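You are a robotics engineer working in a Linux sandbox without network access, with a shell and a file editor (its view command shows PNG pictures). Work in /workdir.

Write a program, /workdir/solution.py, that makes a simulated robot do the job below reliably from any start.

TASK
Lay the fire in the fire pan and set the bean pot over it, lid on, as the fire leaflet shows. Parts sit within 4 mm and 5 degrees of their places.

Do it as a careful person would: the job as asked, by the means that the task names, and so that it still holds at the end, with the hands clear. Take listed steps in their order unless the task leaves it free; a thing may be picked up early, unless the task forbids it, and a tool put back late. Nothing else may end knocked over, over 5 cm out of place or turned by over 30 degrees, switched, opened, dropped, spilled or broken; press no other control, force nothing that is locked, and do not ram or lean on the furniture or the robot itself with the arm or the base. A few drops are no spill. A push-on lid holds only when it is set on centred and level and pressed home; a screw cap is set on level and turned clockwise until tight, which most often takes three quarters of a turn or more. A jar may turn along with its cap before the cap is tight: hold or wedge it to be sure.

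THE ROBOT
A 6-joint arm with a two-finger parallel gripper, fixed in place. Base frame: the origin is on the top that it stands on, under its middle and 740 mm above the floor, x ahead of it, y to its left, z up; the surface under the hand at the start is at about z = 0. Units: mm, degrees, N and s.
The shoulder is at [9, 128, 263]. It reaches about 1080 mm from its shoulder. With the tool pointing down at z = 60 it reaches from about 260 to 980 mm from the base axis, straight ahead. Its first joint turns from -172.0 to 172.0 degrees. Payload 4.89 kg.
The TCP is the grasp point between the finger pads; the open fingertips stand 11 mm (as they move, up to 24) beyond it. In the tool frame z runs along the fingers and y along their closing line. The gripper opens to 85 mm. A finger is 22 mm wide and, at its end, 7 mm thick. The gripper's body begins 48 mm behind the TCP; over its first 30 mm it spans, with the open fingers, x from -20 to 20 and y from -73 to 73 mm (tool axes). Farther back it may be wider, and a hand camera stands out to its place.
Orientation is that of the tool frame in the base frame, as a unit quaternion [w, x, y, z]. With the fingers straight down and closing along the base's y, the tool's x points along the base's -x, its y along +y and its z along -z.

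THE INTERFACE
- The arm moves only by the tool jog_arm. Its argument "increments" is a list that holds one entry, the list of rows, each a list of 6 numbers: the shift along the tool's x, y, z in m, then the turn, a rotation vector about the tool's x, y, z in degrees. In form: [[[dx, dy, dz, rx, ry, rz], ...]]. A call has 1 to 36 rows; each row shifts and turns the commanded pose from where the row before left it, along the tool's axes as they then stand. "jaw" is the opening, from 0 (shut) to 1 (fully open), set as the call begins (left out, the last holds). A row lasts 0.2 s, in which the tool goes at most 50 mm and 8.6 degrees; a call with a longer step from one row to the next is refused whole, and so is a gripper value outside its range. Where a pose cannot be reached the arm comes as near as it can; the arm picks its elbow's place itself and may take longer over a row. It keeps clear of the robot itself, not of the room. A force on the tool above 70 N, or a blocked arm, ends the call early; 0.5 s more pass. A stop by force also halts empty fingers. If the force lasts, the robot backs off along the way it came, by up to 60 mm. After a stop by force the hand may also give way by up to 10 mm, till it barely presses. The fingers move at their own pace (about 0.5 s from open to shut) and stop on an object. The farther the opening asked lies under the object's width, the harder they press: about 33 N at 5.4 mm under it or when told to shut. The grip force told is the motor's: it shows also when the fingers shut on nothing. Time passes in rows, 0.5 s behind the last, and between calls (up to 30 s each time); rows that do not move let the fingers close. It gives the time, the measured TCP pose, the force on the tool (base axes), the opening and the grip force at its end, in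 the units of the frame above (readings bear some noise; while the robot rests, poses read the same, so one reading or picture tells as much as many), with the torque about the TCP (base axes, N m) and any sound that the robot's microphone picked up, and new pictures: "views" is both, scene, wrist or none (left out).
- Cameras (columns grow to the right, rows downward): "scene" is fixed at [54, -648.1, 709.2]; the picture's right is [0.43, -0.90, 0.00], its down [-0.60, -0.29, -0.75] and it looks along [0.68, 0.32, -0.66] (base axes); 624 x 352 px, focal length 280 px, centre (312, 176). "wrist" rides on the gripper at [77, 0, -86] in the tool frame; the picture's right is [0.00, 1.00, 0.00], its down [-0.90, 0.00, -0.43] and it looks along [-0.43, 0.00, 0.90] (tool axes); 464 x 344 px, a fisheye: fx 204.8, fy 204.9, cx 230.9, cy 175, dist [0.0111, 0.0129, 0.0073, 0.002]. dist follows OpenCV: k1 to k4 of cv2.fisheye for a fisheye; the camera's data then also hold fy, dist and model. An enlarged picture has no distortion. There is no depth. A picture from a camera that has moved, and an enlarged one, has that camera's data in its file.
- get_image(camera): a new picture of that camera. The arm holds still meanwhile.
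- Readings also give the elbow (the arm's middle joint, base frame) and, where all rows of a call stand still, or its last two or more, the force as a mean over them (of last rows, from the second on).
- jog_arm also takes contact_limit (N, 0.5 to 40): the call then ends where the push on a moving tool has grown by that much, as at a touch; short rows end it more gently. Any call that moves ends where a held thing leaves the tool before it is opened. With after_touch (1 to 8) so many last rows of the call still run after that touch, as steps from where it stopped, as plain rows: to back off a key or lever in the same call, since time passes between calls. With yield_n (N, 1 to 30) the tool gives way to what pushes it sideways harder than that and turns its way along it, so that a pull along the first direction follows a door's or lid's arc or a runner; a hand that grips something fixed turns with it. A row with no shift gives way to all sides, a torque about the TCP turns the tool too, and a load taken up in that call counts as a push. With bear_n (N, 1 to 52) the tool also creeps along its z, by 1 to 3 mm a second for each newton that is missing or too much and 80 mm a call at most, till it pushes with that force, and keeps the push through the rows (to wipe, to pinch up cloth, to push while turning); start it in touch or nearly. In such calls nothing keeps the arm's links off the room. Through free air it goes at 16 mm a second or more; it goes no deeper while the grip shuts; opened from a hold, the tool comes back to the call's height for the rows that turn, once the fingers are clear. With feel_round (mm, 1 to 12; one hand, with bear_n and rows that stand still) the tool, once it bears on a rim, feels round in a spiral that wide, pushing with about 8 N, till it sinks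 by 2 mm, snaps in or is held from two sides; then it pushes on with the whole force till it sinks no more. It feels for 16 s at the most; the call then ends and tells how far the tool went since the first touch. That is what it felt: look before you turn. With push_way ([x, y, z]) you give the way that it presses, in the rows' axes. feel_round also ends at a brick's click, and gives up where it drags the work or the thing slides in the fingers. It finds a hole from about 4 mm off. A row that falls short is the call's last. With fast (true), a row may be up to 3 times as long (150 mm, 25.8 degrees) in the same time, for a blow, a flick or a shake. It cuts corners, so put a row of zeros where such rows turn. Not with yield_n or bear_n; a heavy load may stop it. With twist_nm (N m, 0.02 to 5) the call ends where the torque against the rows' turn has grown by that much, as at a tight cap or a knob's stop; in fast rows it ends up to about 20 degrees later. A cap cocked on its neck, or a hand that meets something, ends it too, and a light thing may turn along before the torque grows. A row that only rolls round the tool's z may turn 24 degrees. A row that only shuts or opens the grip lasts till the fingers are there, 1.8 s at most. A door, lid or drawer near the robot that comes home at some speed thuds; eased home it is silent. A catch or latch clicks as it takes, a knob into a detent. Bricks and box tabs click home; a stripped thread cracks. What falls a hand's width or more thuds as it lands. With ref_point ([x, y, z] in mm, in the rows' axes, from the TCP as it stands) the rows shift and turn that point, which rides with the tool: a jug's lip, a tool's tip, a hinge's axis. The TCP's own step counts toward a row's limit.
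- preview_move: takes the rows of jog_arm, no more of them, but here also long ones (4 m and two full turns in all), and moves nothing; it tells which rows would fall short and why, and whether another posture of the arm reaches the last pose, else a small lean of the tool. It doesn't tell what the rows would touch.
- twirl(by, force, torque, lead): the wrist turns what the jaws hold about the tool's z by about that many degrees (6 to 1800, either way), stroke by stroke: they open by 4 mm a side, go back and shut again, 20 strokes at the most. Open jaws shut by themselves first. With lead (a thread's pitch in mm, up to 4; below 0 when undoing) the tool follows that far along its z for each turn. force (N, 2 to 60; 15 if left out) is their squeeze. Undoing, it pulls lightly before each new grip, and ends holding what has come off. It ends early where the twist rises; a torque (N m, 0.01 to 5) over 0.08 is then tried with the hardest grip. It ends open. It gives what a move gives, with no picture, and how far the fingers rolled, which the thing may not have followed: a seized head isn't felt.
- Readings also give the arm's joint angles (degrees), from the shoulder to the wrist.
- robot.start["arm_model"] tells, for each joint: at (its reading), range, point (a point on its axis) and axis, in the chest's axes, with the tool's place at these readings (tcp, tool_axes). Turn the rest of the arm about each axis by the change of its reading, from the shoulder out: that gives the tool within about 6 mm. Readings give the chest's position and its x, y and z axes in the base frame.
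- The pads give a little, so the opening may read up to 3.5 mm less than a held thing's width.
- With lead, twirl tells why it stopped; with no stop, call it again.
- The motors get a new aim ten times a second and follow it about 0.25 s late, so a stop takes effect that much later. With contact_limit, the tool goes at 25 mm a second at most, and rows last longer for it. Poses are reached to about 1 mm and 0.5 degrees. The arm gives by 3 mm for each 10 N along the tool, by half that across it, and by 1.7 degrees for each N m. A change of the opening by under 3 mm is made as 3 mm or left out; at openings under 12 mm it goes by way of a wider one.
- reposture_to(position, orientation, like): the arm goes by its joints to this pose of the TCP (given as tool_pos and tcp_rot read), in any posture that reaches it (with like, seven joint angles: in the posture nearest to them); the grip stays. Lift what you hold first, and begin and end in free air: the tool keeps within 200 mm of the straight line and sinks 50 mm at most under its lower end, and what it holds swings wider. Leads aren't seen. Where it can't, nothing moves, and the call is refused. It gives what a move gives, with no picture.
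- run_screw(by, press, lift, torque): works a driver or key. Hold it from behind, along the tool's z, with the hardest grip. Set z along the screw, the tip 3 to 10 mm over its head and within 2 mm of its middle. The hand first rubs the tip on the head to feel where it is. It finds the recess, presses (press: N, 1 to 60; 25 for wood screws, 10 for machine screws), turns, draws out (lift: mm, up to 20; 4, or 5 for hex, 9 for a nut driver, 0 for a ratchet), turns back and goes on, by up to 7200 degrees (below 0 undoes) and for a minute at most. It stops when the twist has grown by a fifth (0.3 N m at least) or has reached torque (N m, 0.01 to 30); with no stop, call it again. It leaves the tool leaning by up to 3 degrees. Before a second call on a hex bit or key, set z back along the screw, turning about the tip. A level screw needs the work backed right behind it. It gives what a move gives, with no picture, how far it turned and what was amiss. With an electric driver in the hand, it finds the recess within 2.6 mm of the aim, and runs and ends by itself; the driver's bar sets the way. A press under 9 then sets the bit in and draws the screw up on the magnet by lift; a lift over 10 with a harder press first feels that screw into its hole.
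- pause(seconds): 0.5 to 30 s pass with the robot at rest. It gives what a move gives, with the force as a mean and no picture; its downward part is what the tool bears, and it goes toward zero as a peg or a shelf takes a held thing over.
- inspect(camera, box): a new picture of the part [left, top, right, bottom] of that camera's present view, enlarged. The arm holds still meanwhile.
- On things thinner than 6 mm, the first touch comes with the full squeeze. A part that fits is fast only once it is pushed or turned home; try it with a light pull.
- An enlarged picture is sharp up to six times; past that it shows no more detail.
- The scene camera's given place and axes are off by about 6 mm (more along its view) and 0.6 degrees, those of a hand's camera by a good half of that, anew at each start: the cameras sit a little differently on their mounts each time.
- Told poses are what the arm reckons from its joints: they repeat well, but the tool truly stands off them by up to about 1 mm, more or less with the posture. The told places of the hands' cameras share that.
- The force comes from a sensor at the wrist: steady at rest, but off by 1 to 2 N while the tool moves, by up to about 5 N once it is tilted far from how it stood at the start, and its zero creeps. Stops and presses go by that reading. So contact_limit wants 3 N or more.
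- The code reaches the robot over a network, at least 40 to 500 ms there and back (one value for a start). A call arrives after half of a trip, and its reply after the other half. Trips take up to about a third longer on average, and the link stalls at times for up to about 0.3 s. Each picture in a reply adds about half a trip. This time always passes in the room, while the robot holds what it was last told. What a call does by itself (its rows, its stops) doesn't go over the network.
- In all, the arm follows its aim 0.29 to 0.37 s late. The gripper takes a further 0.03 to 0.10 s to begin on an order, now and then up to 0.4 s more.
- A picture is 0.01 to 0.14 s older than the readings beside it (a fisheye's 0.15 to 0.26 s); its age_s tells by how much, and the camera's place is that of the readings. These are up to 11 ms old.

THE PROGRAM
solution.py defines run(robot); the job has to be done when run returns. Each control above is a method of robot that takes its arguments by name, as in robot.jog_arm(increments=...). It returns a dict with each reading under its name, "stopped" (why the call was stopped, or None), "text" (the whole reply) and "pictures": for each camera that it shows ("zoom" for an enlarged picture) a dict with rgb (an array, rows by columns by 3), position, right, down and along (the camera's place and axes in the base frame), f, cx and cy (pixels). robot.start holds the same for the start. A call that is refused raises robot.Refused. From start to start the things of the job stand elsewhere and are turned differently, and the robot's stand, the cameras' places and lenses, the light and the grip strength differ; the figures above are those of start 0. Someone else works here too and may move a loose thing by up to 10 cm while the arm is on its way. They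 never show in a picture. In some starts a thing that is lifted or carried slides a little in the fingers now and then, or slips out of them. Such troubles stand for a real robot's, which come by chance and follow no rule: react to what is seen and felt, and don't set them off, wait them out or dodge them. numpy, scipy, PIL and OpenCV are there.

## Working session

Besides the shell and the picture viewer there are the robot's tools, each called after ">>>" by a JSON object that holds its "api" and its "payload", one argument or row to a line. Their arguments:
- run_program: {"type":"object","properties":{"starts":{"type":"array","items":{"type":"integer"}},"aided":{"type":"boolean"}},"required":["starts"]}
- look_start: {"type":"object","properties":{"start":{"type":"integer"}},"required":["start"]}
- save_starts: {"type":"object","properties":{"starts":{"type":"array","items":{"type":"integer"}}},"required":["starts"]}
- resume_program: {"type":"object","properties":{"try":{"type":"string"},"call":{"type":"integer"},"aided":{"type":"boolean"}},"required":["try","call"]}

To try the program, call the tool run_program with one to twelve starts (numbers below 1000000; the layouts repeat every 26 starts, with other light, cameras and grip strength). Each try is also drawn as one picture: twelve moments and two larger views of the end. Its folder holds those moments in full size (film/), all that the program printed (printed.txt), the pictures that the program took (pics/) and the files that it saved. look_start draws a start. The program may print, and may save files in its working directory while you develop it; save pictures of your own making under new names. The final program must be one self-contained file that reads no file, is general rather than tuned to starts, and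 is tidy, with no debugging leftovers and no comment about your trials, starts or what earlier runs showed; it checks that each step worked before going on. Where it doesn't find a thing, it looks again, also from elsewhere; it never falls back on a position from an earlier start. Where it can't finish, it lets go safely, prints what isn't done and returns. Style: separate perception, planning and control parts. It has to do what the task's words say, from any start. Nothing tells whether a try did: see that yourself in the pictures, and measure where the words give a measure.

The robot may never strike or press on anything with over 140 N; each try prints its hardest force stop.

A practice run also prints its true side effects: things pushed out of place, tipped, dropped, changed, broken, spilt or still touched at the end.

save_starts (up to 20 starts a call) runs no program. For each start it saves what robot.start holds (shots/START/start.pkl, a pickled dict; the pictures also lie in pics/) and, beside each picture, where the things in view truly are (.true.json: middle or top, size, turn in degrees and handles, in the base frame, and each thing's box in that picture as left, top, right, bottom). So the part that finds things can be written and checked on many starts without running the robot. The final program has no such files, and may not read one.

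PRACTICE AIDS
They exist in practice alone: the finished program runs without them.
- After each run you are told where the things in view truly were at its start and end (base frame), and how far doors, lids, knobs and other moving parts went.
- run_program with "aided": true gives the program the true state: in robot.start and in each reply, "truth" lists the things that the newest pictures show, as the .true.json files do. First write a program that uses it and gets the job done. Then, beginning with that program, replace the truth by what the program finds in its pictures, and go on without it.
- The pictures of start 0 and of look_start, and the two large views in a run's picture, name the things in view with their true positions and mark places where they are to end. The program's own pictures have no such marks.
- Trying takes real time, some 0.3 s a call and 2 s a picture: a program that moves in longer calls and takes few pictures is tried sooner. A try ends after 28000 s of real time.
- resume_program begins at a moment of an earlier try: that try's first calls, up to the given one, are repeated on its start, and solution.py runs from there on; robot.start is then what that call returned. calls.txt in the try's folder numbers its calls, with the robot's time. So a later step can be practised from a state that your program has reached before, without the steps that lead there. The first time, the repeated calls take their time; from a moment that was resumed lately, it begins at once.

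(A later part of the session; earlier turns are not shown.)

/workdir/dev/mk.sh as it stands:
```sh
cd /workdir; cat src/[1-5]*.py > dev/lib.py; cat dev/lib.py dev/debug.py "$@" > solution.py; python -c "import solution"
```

View /workdir/pics/ep1.png

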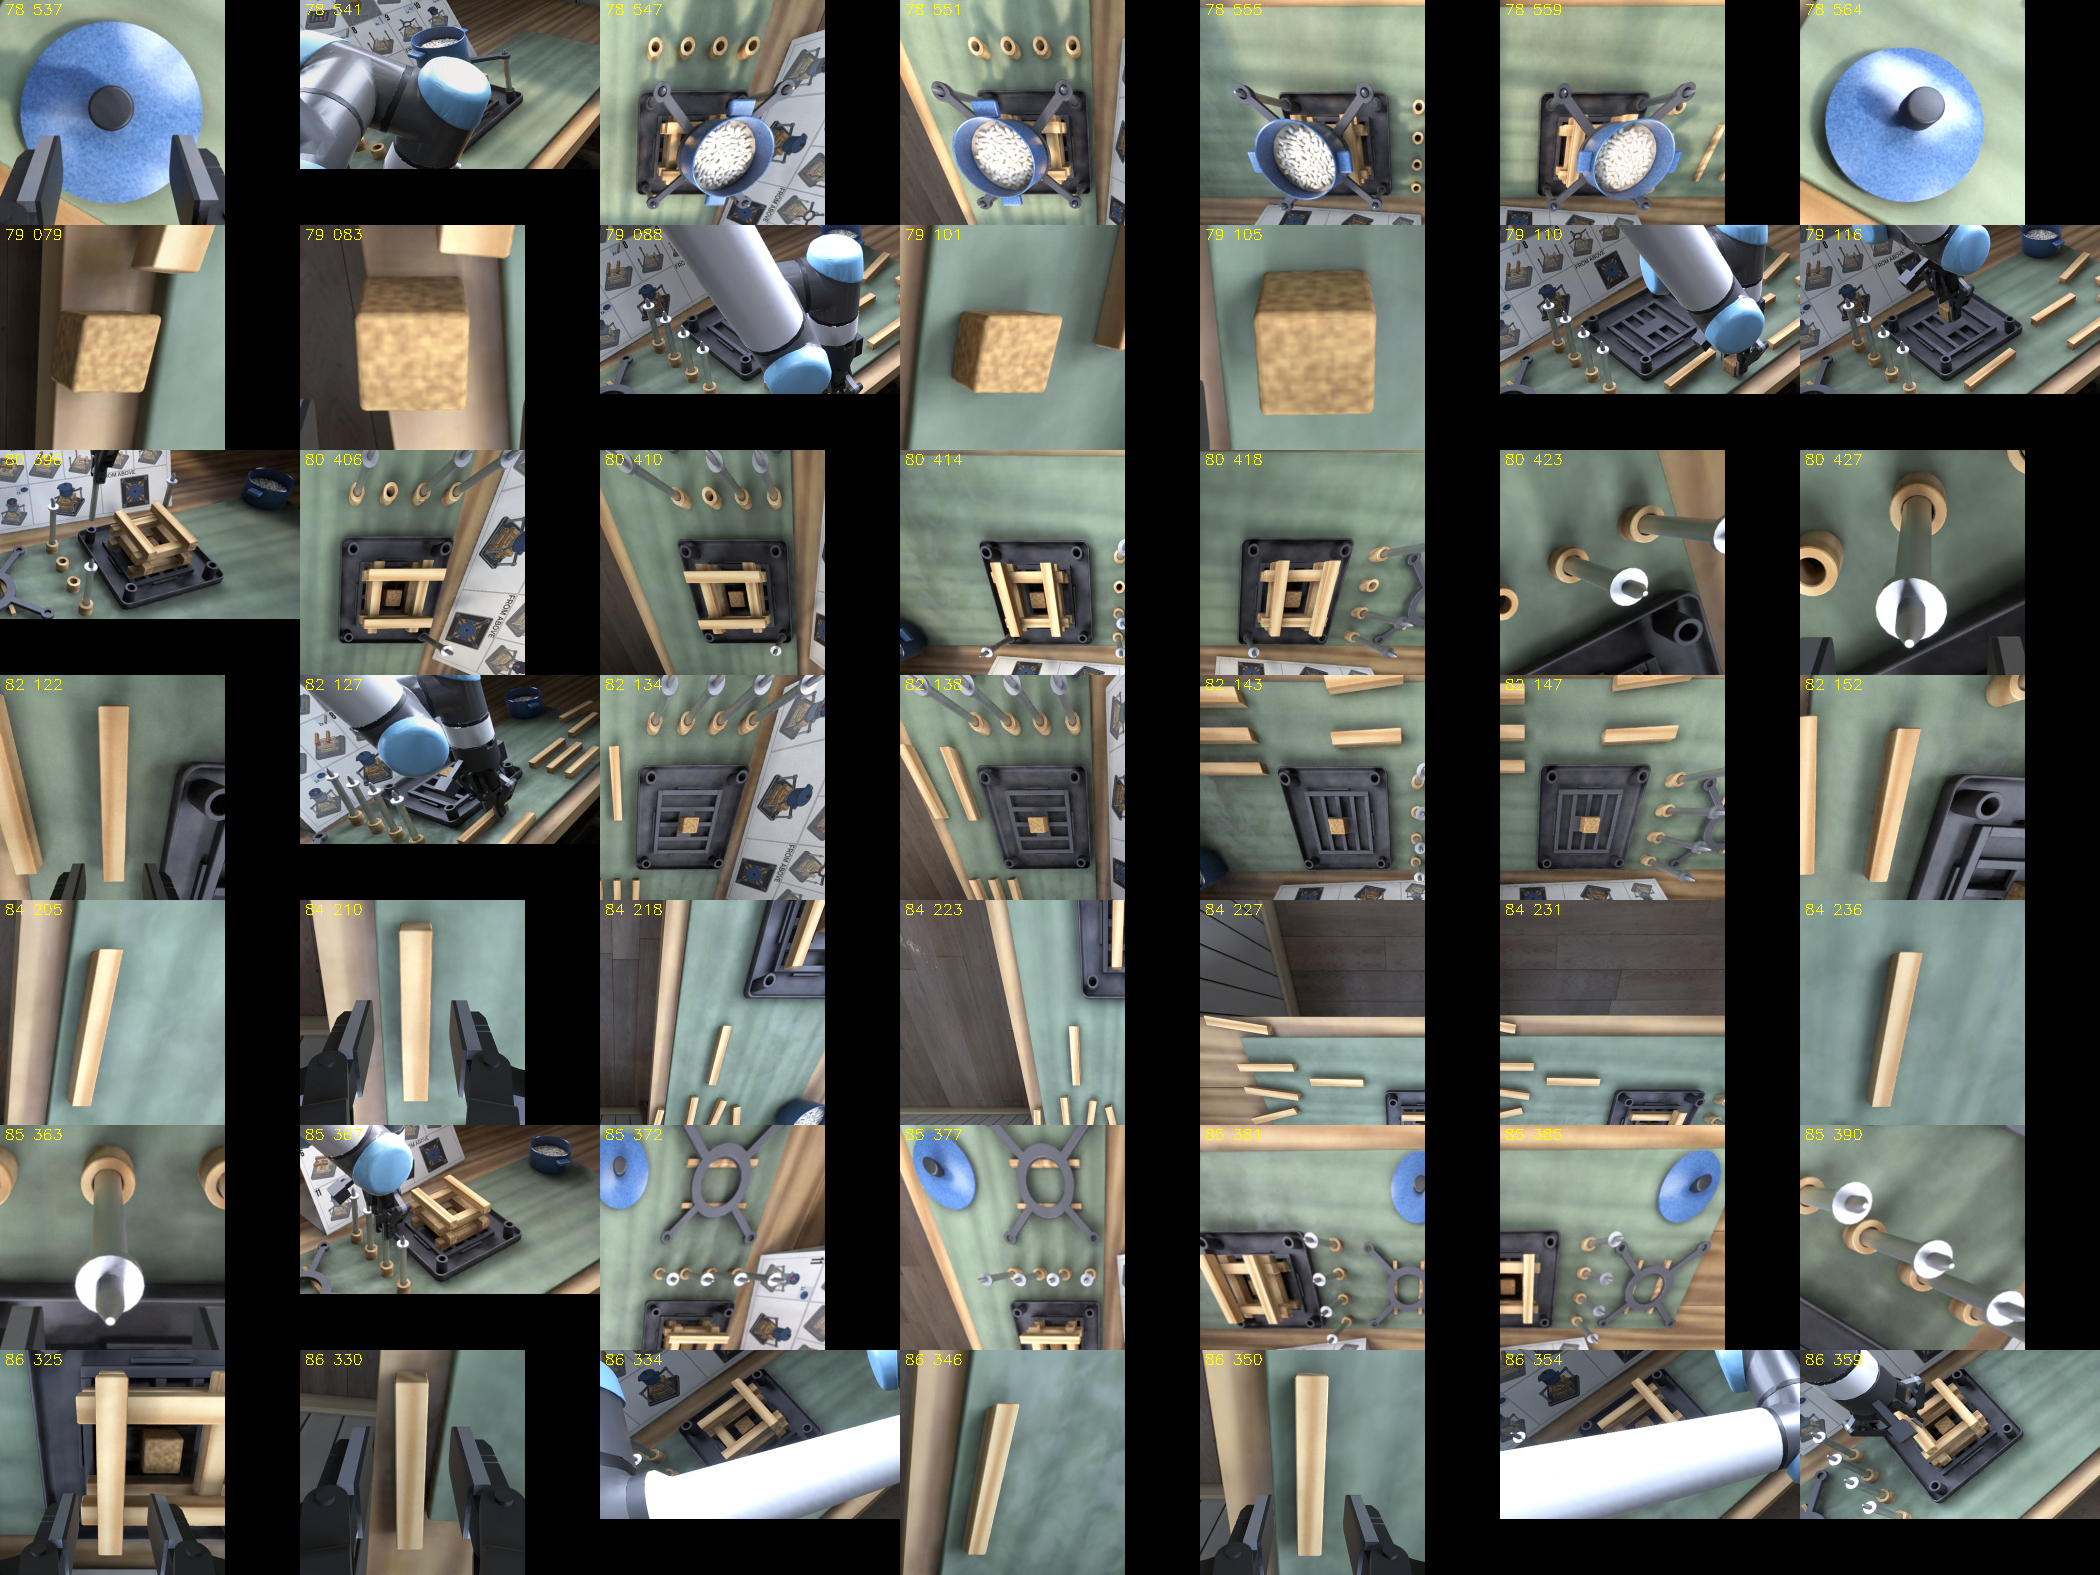

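View /workdir/pics/ep2.png

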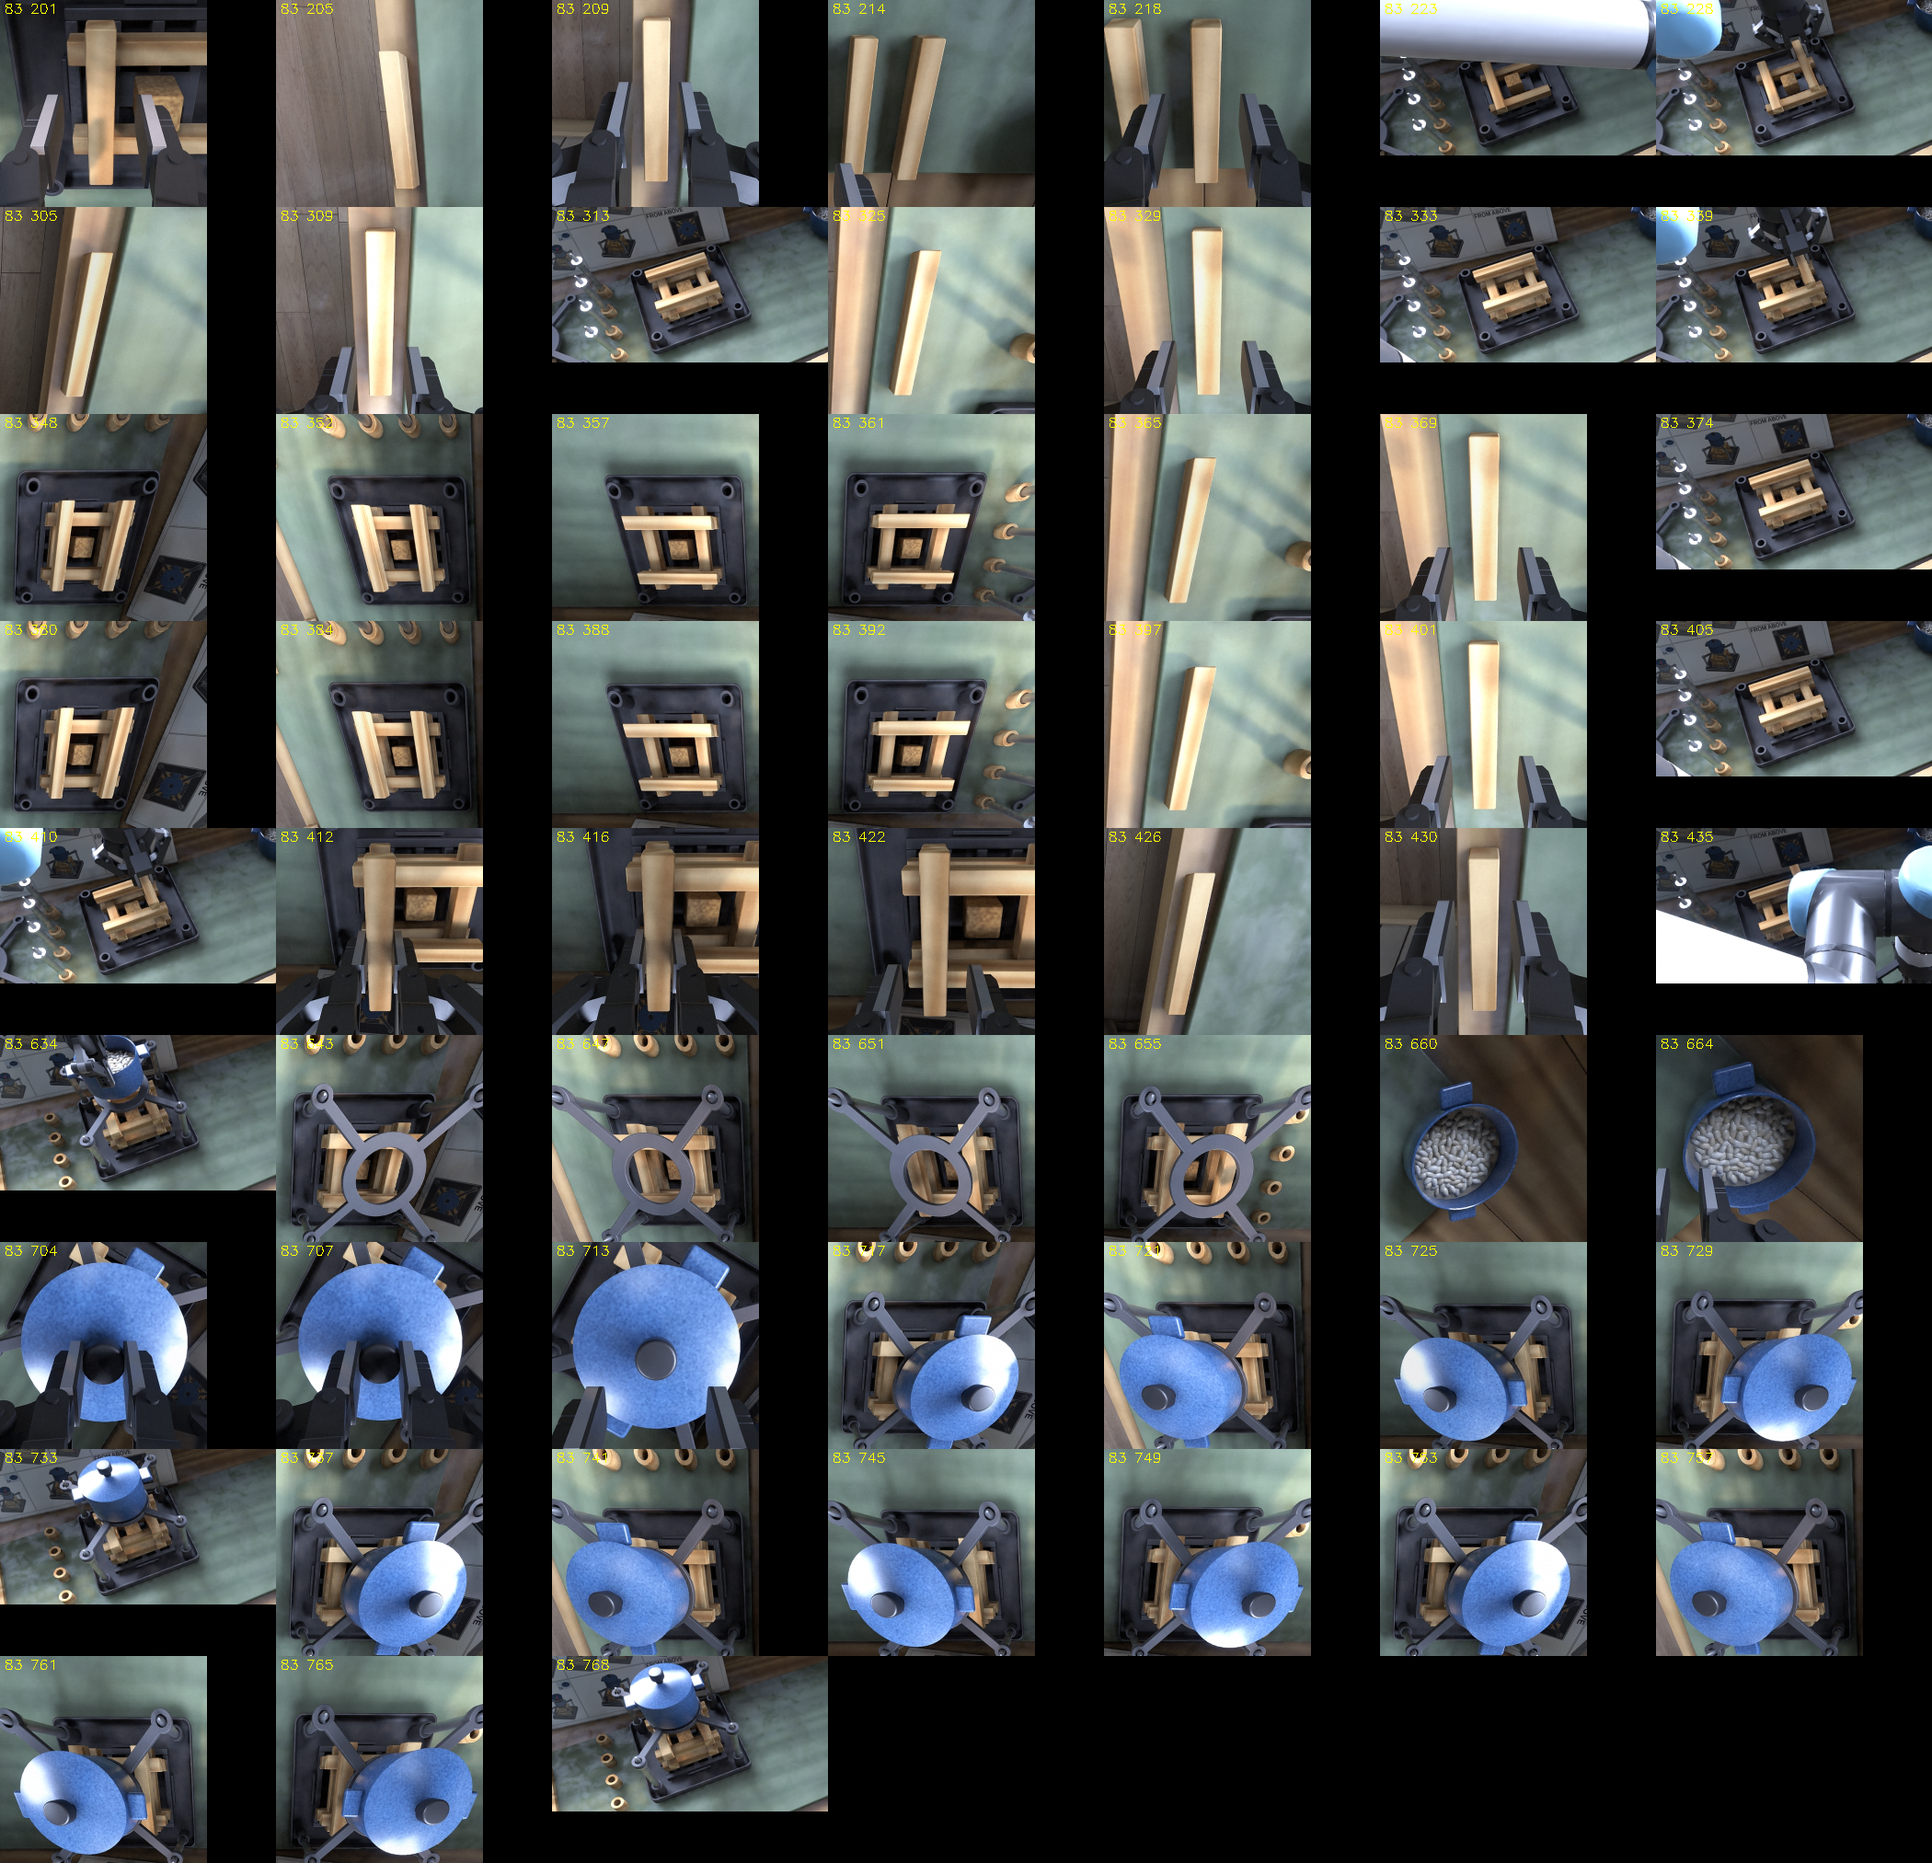

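View /workdir/pics/ep3.png

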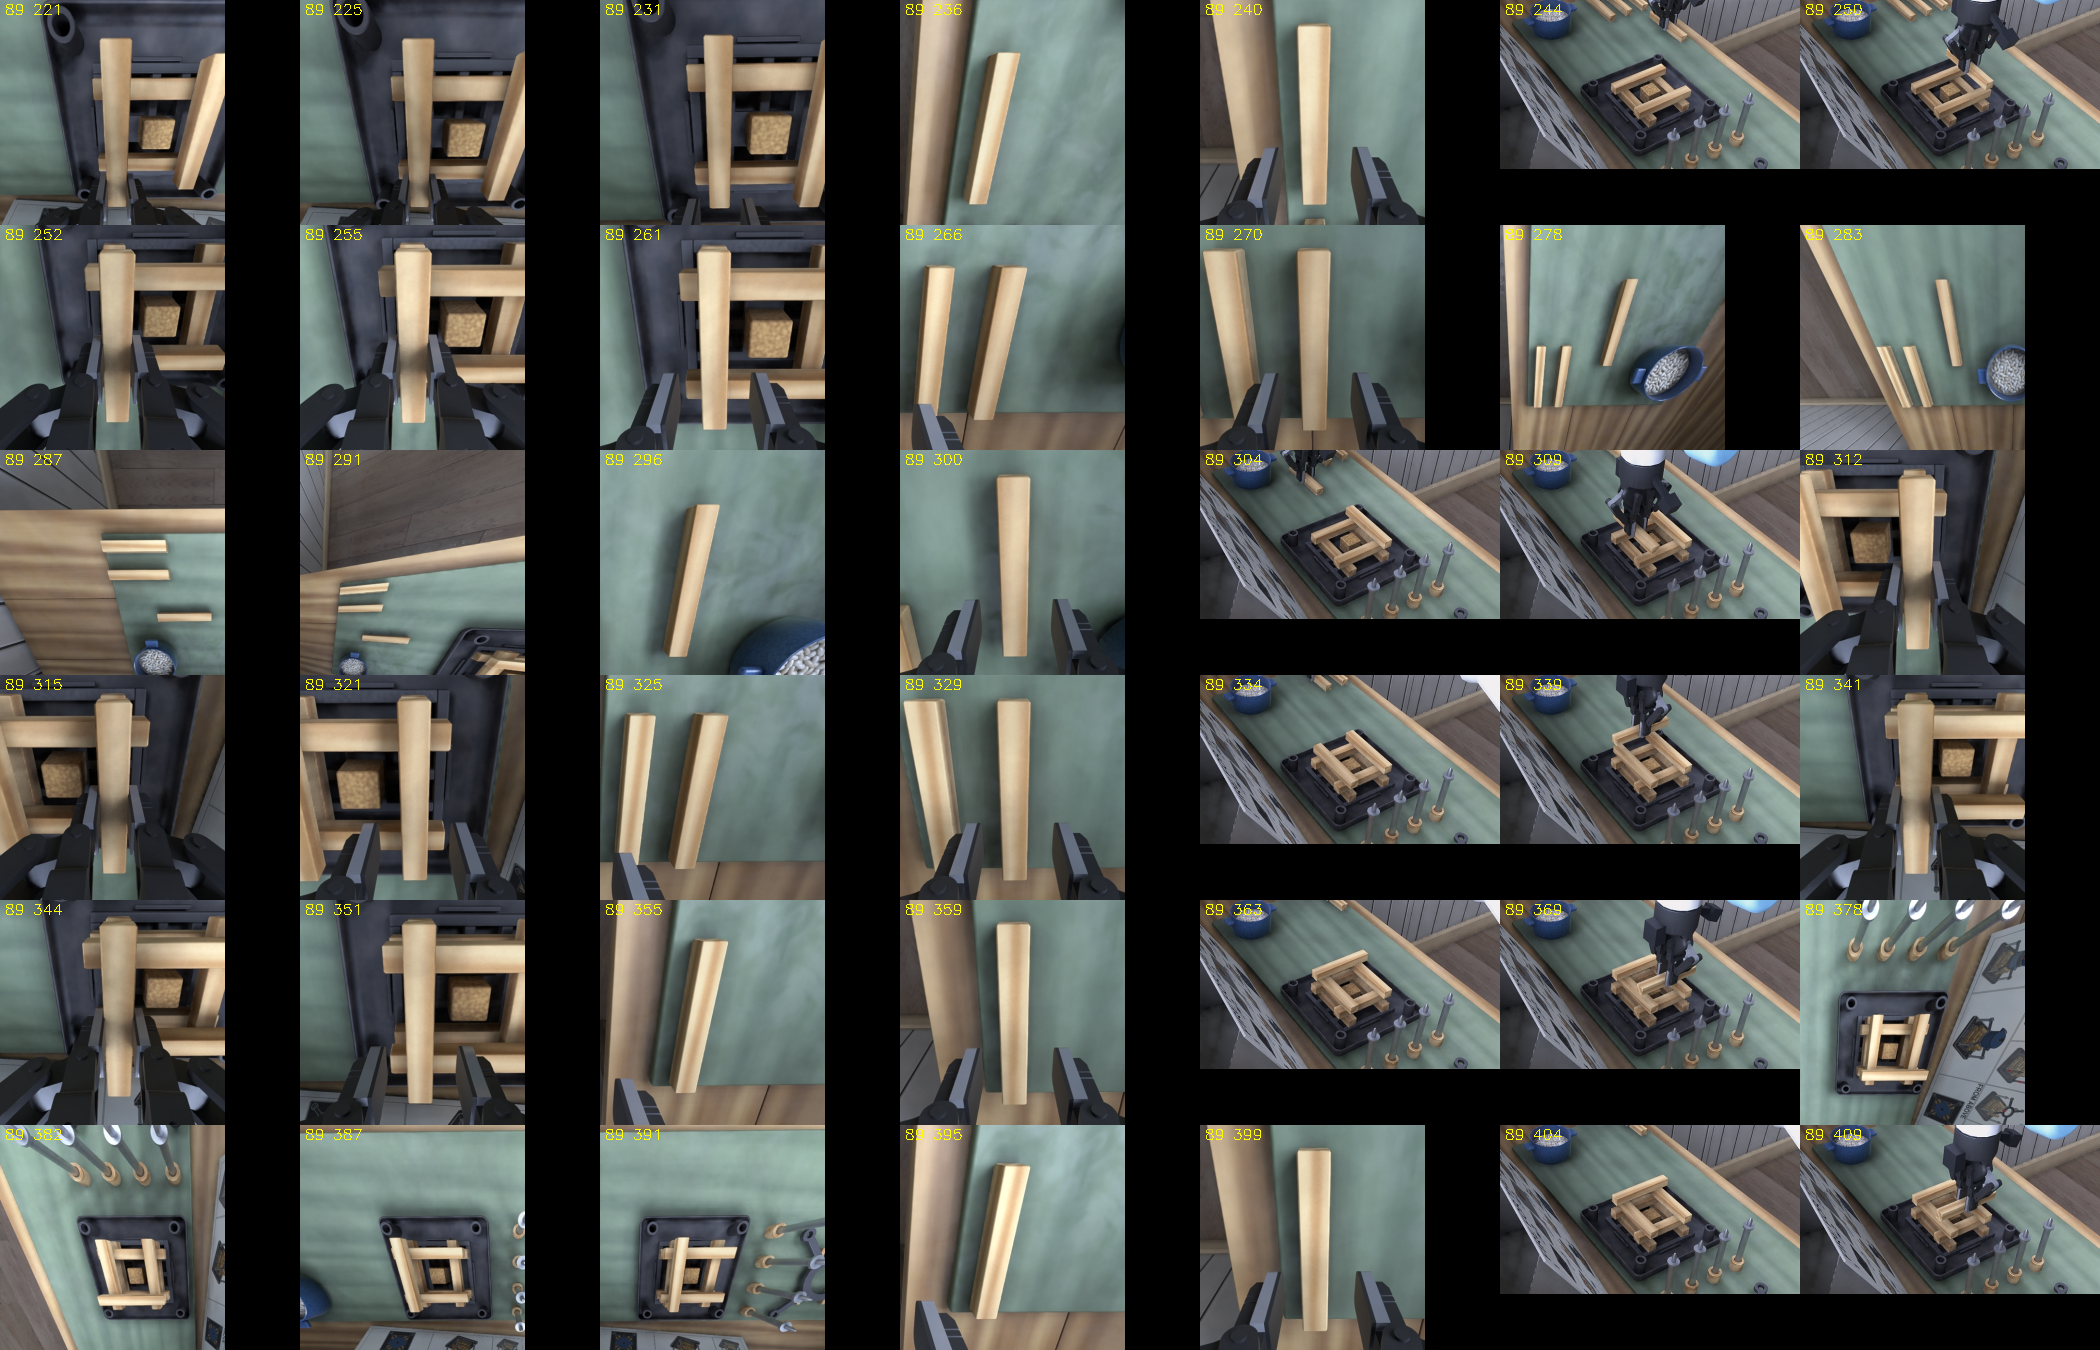

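```bash
cd /workdir && sed -n 318,335p runs/038_start85/calls.txt | head -0; grep -n "" runs/038_start85/calls.txt | sed -n 330,350p | cut -d: -f2 | tr '\n' ';'; sh dev/mk.sh
```

```text
330 530.2 s pause;331 530.7 s inspect;332 531.3 s preview_move;333 533.9 s jog_arm;334 535.5 s pause;335 536.0 s inspect;336 536.6 s preview_move;337 540.1 s jog_arm;338 541.5 s pause;339 542.0 s inspect;340 542.8 s preview_move;341 545.2 s jog_arm;342 546.7 s pause;343 547.1 s inspect;344 558.2 s preview_move;345 561.0 s jog_arm;346 562.5 s pause;347 562.9 s inspect;348 563.7 s preview_move;349 565.6 s jog_arm;350 567.1 s pause;
```

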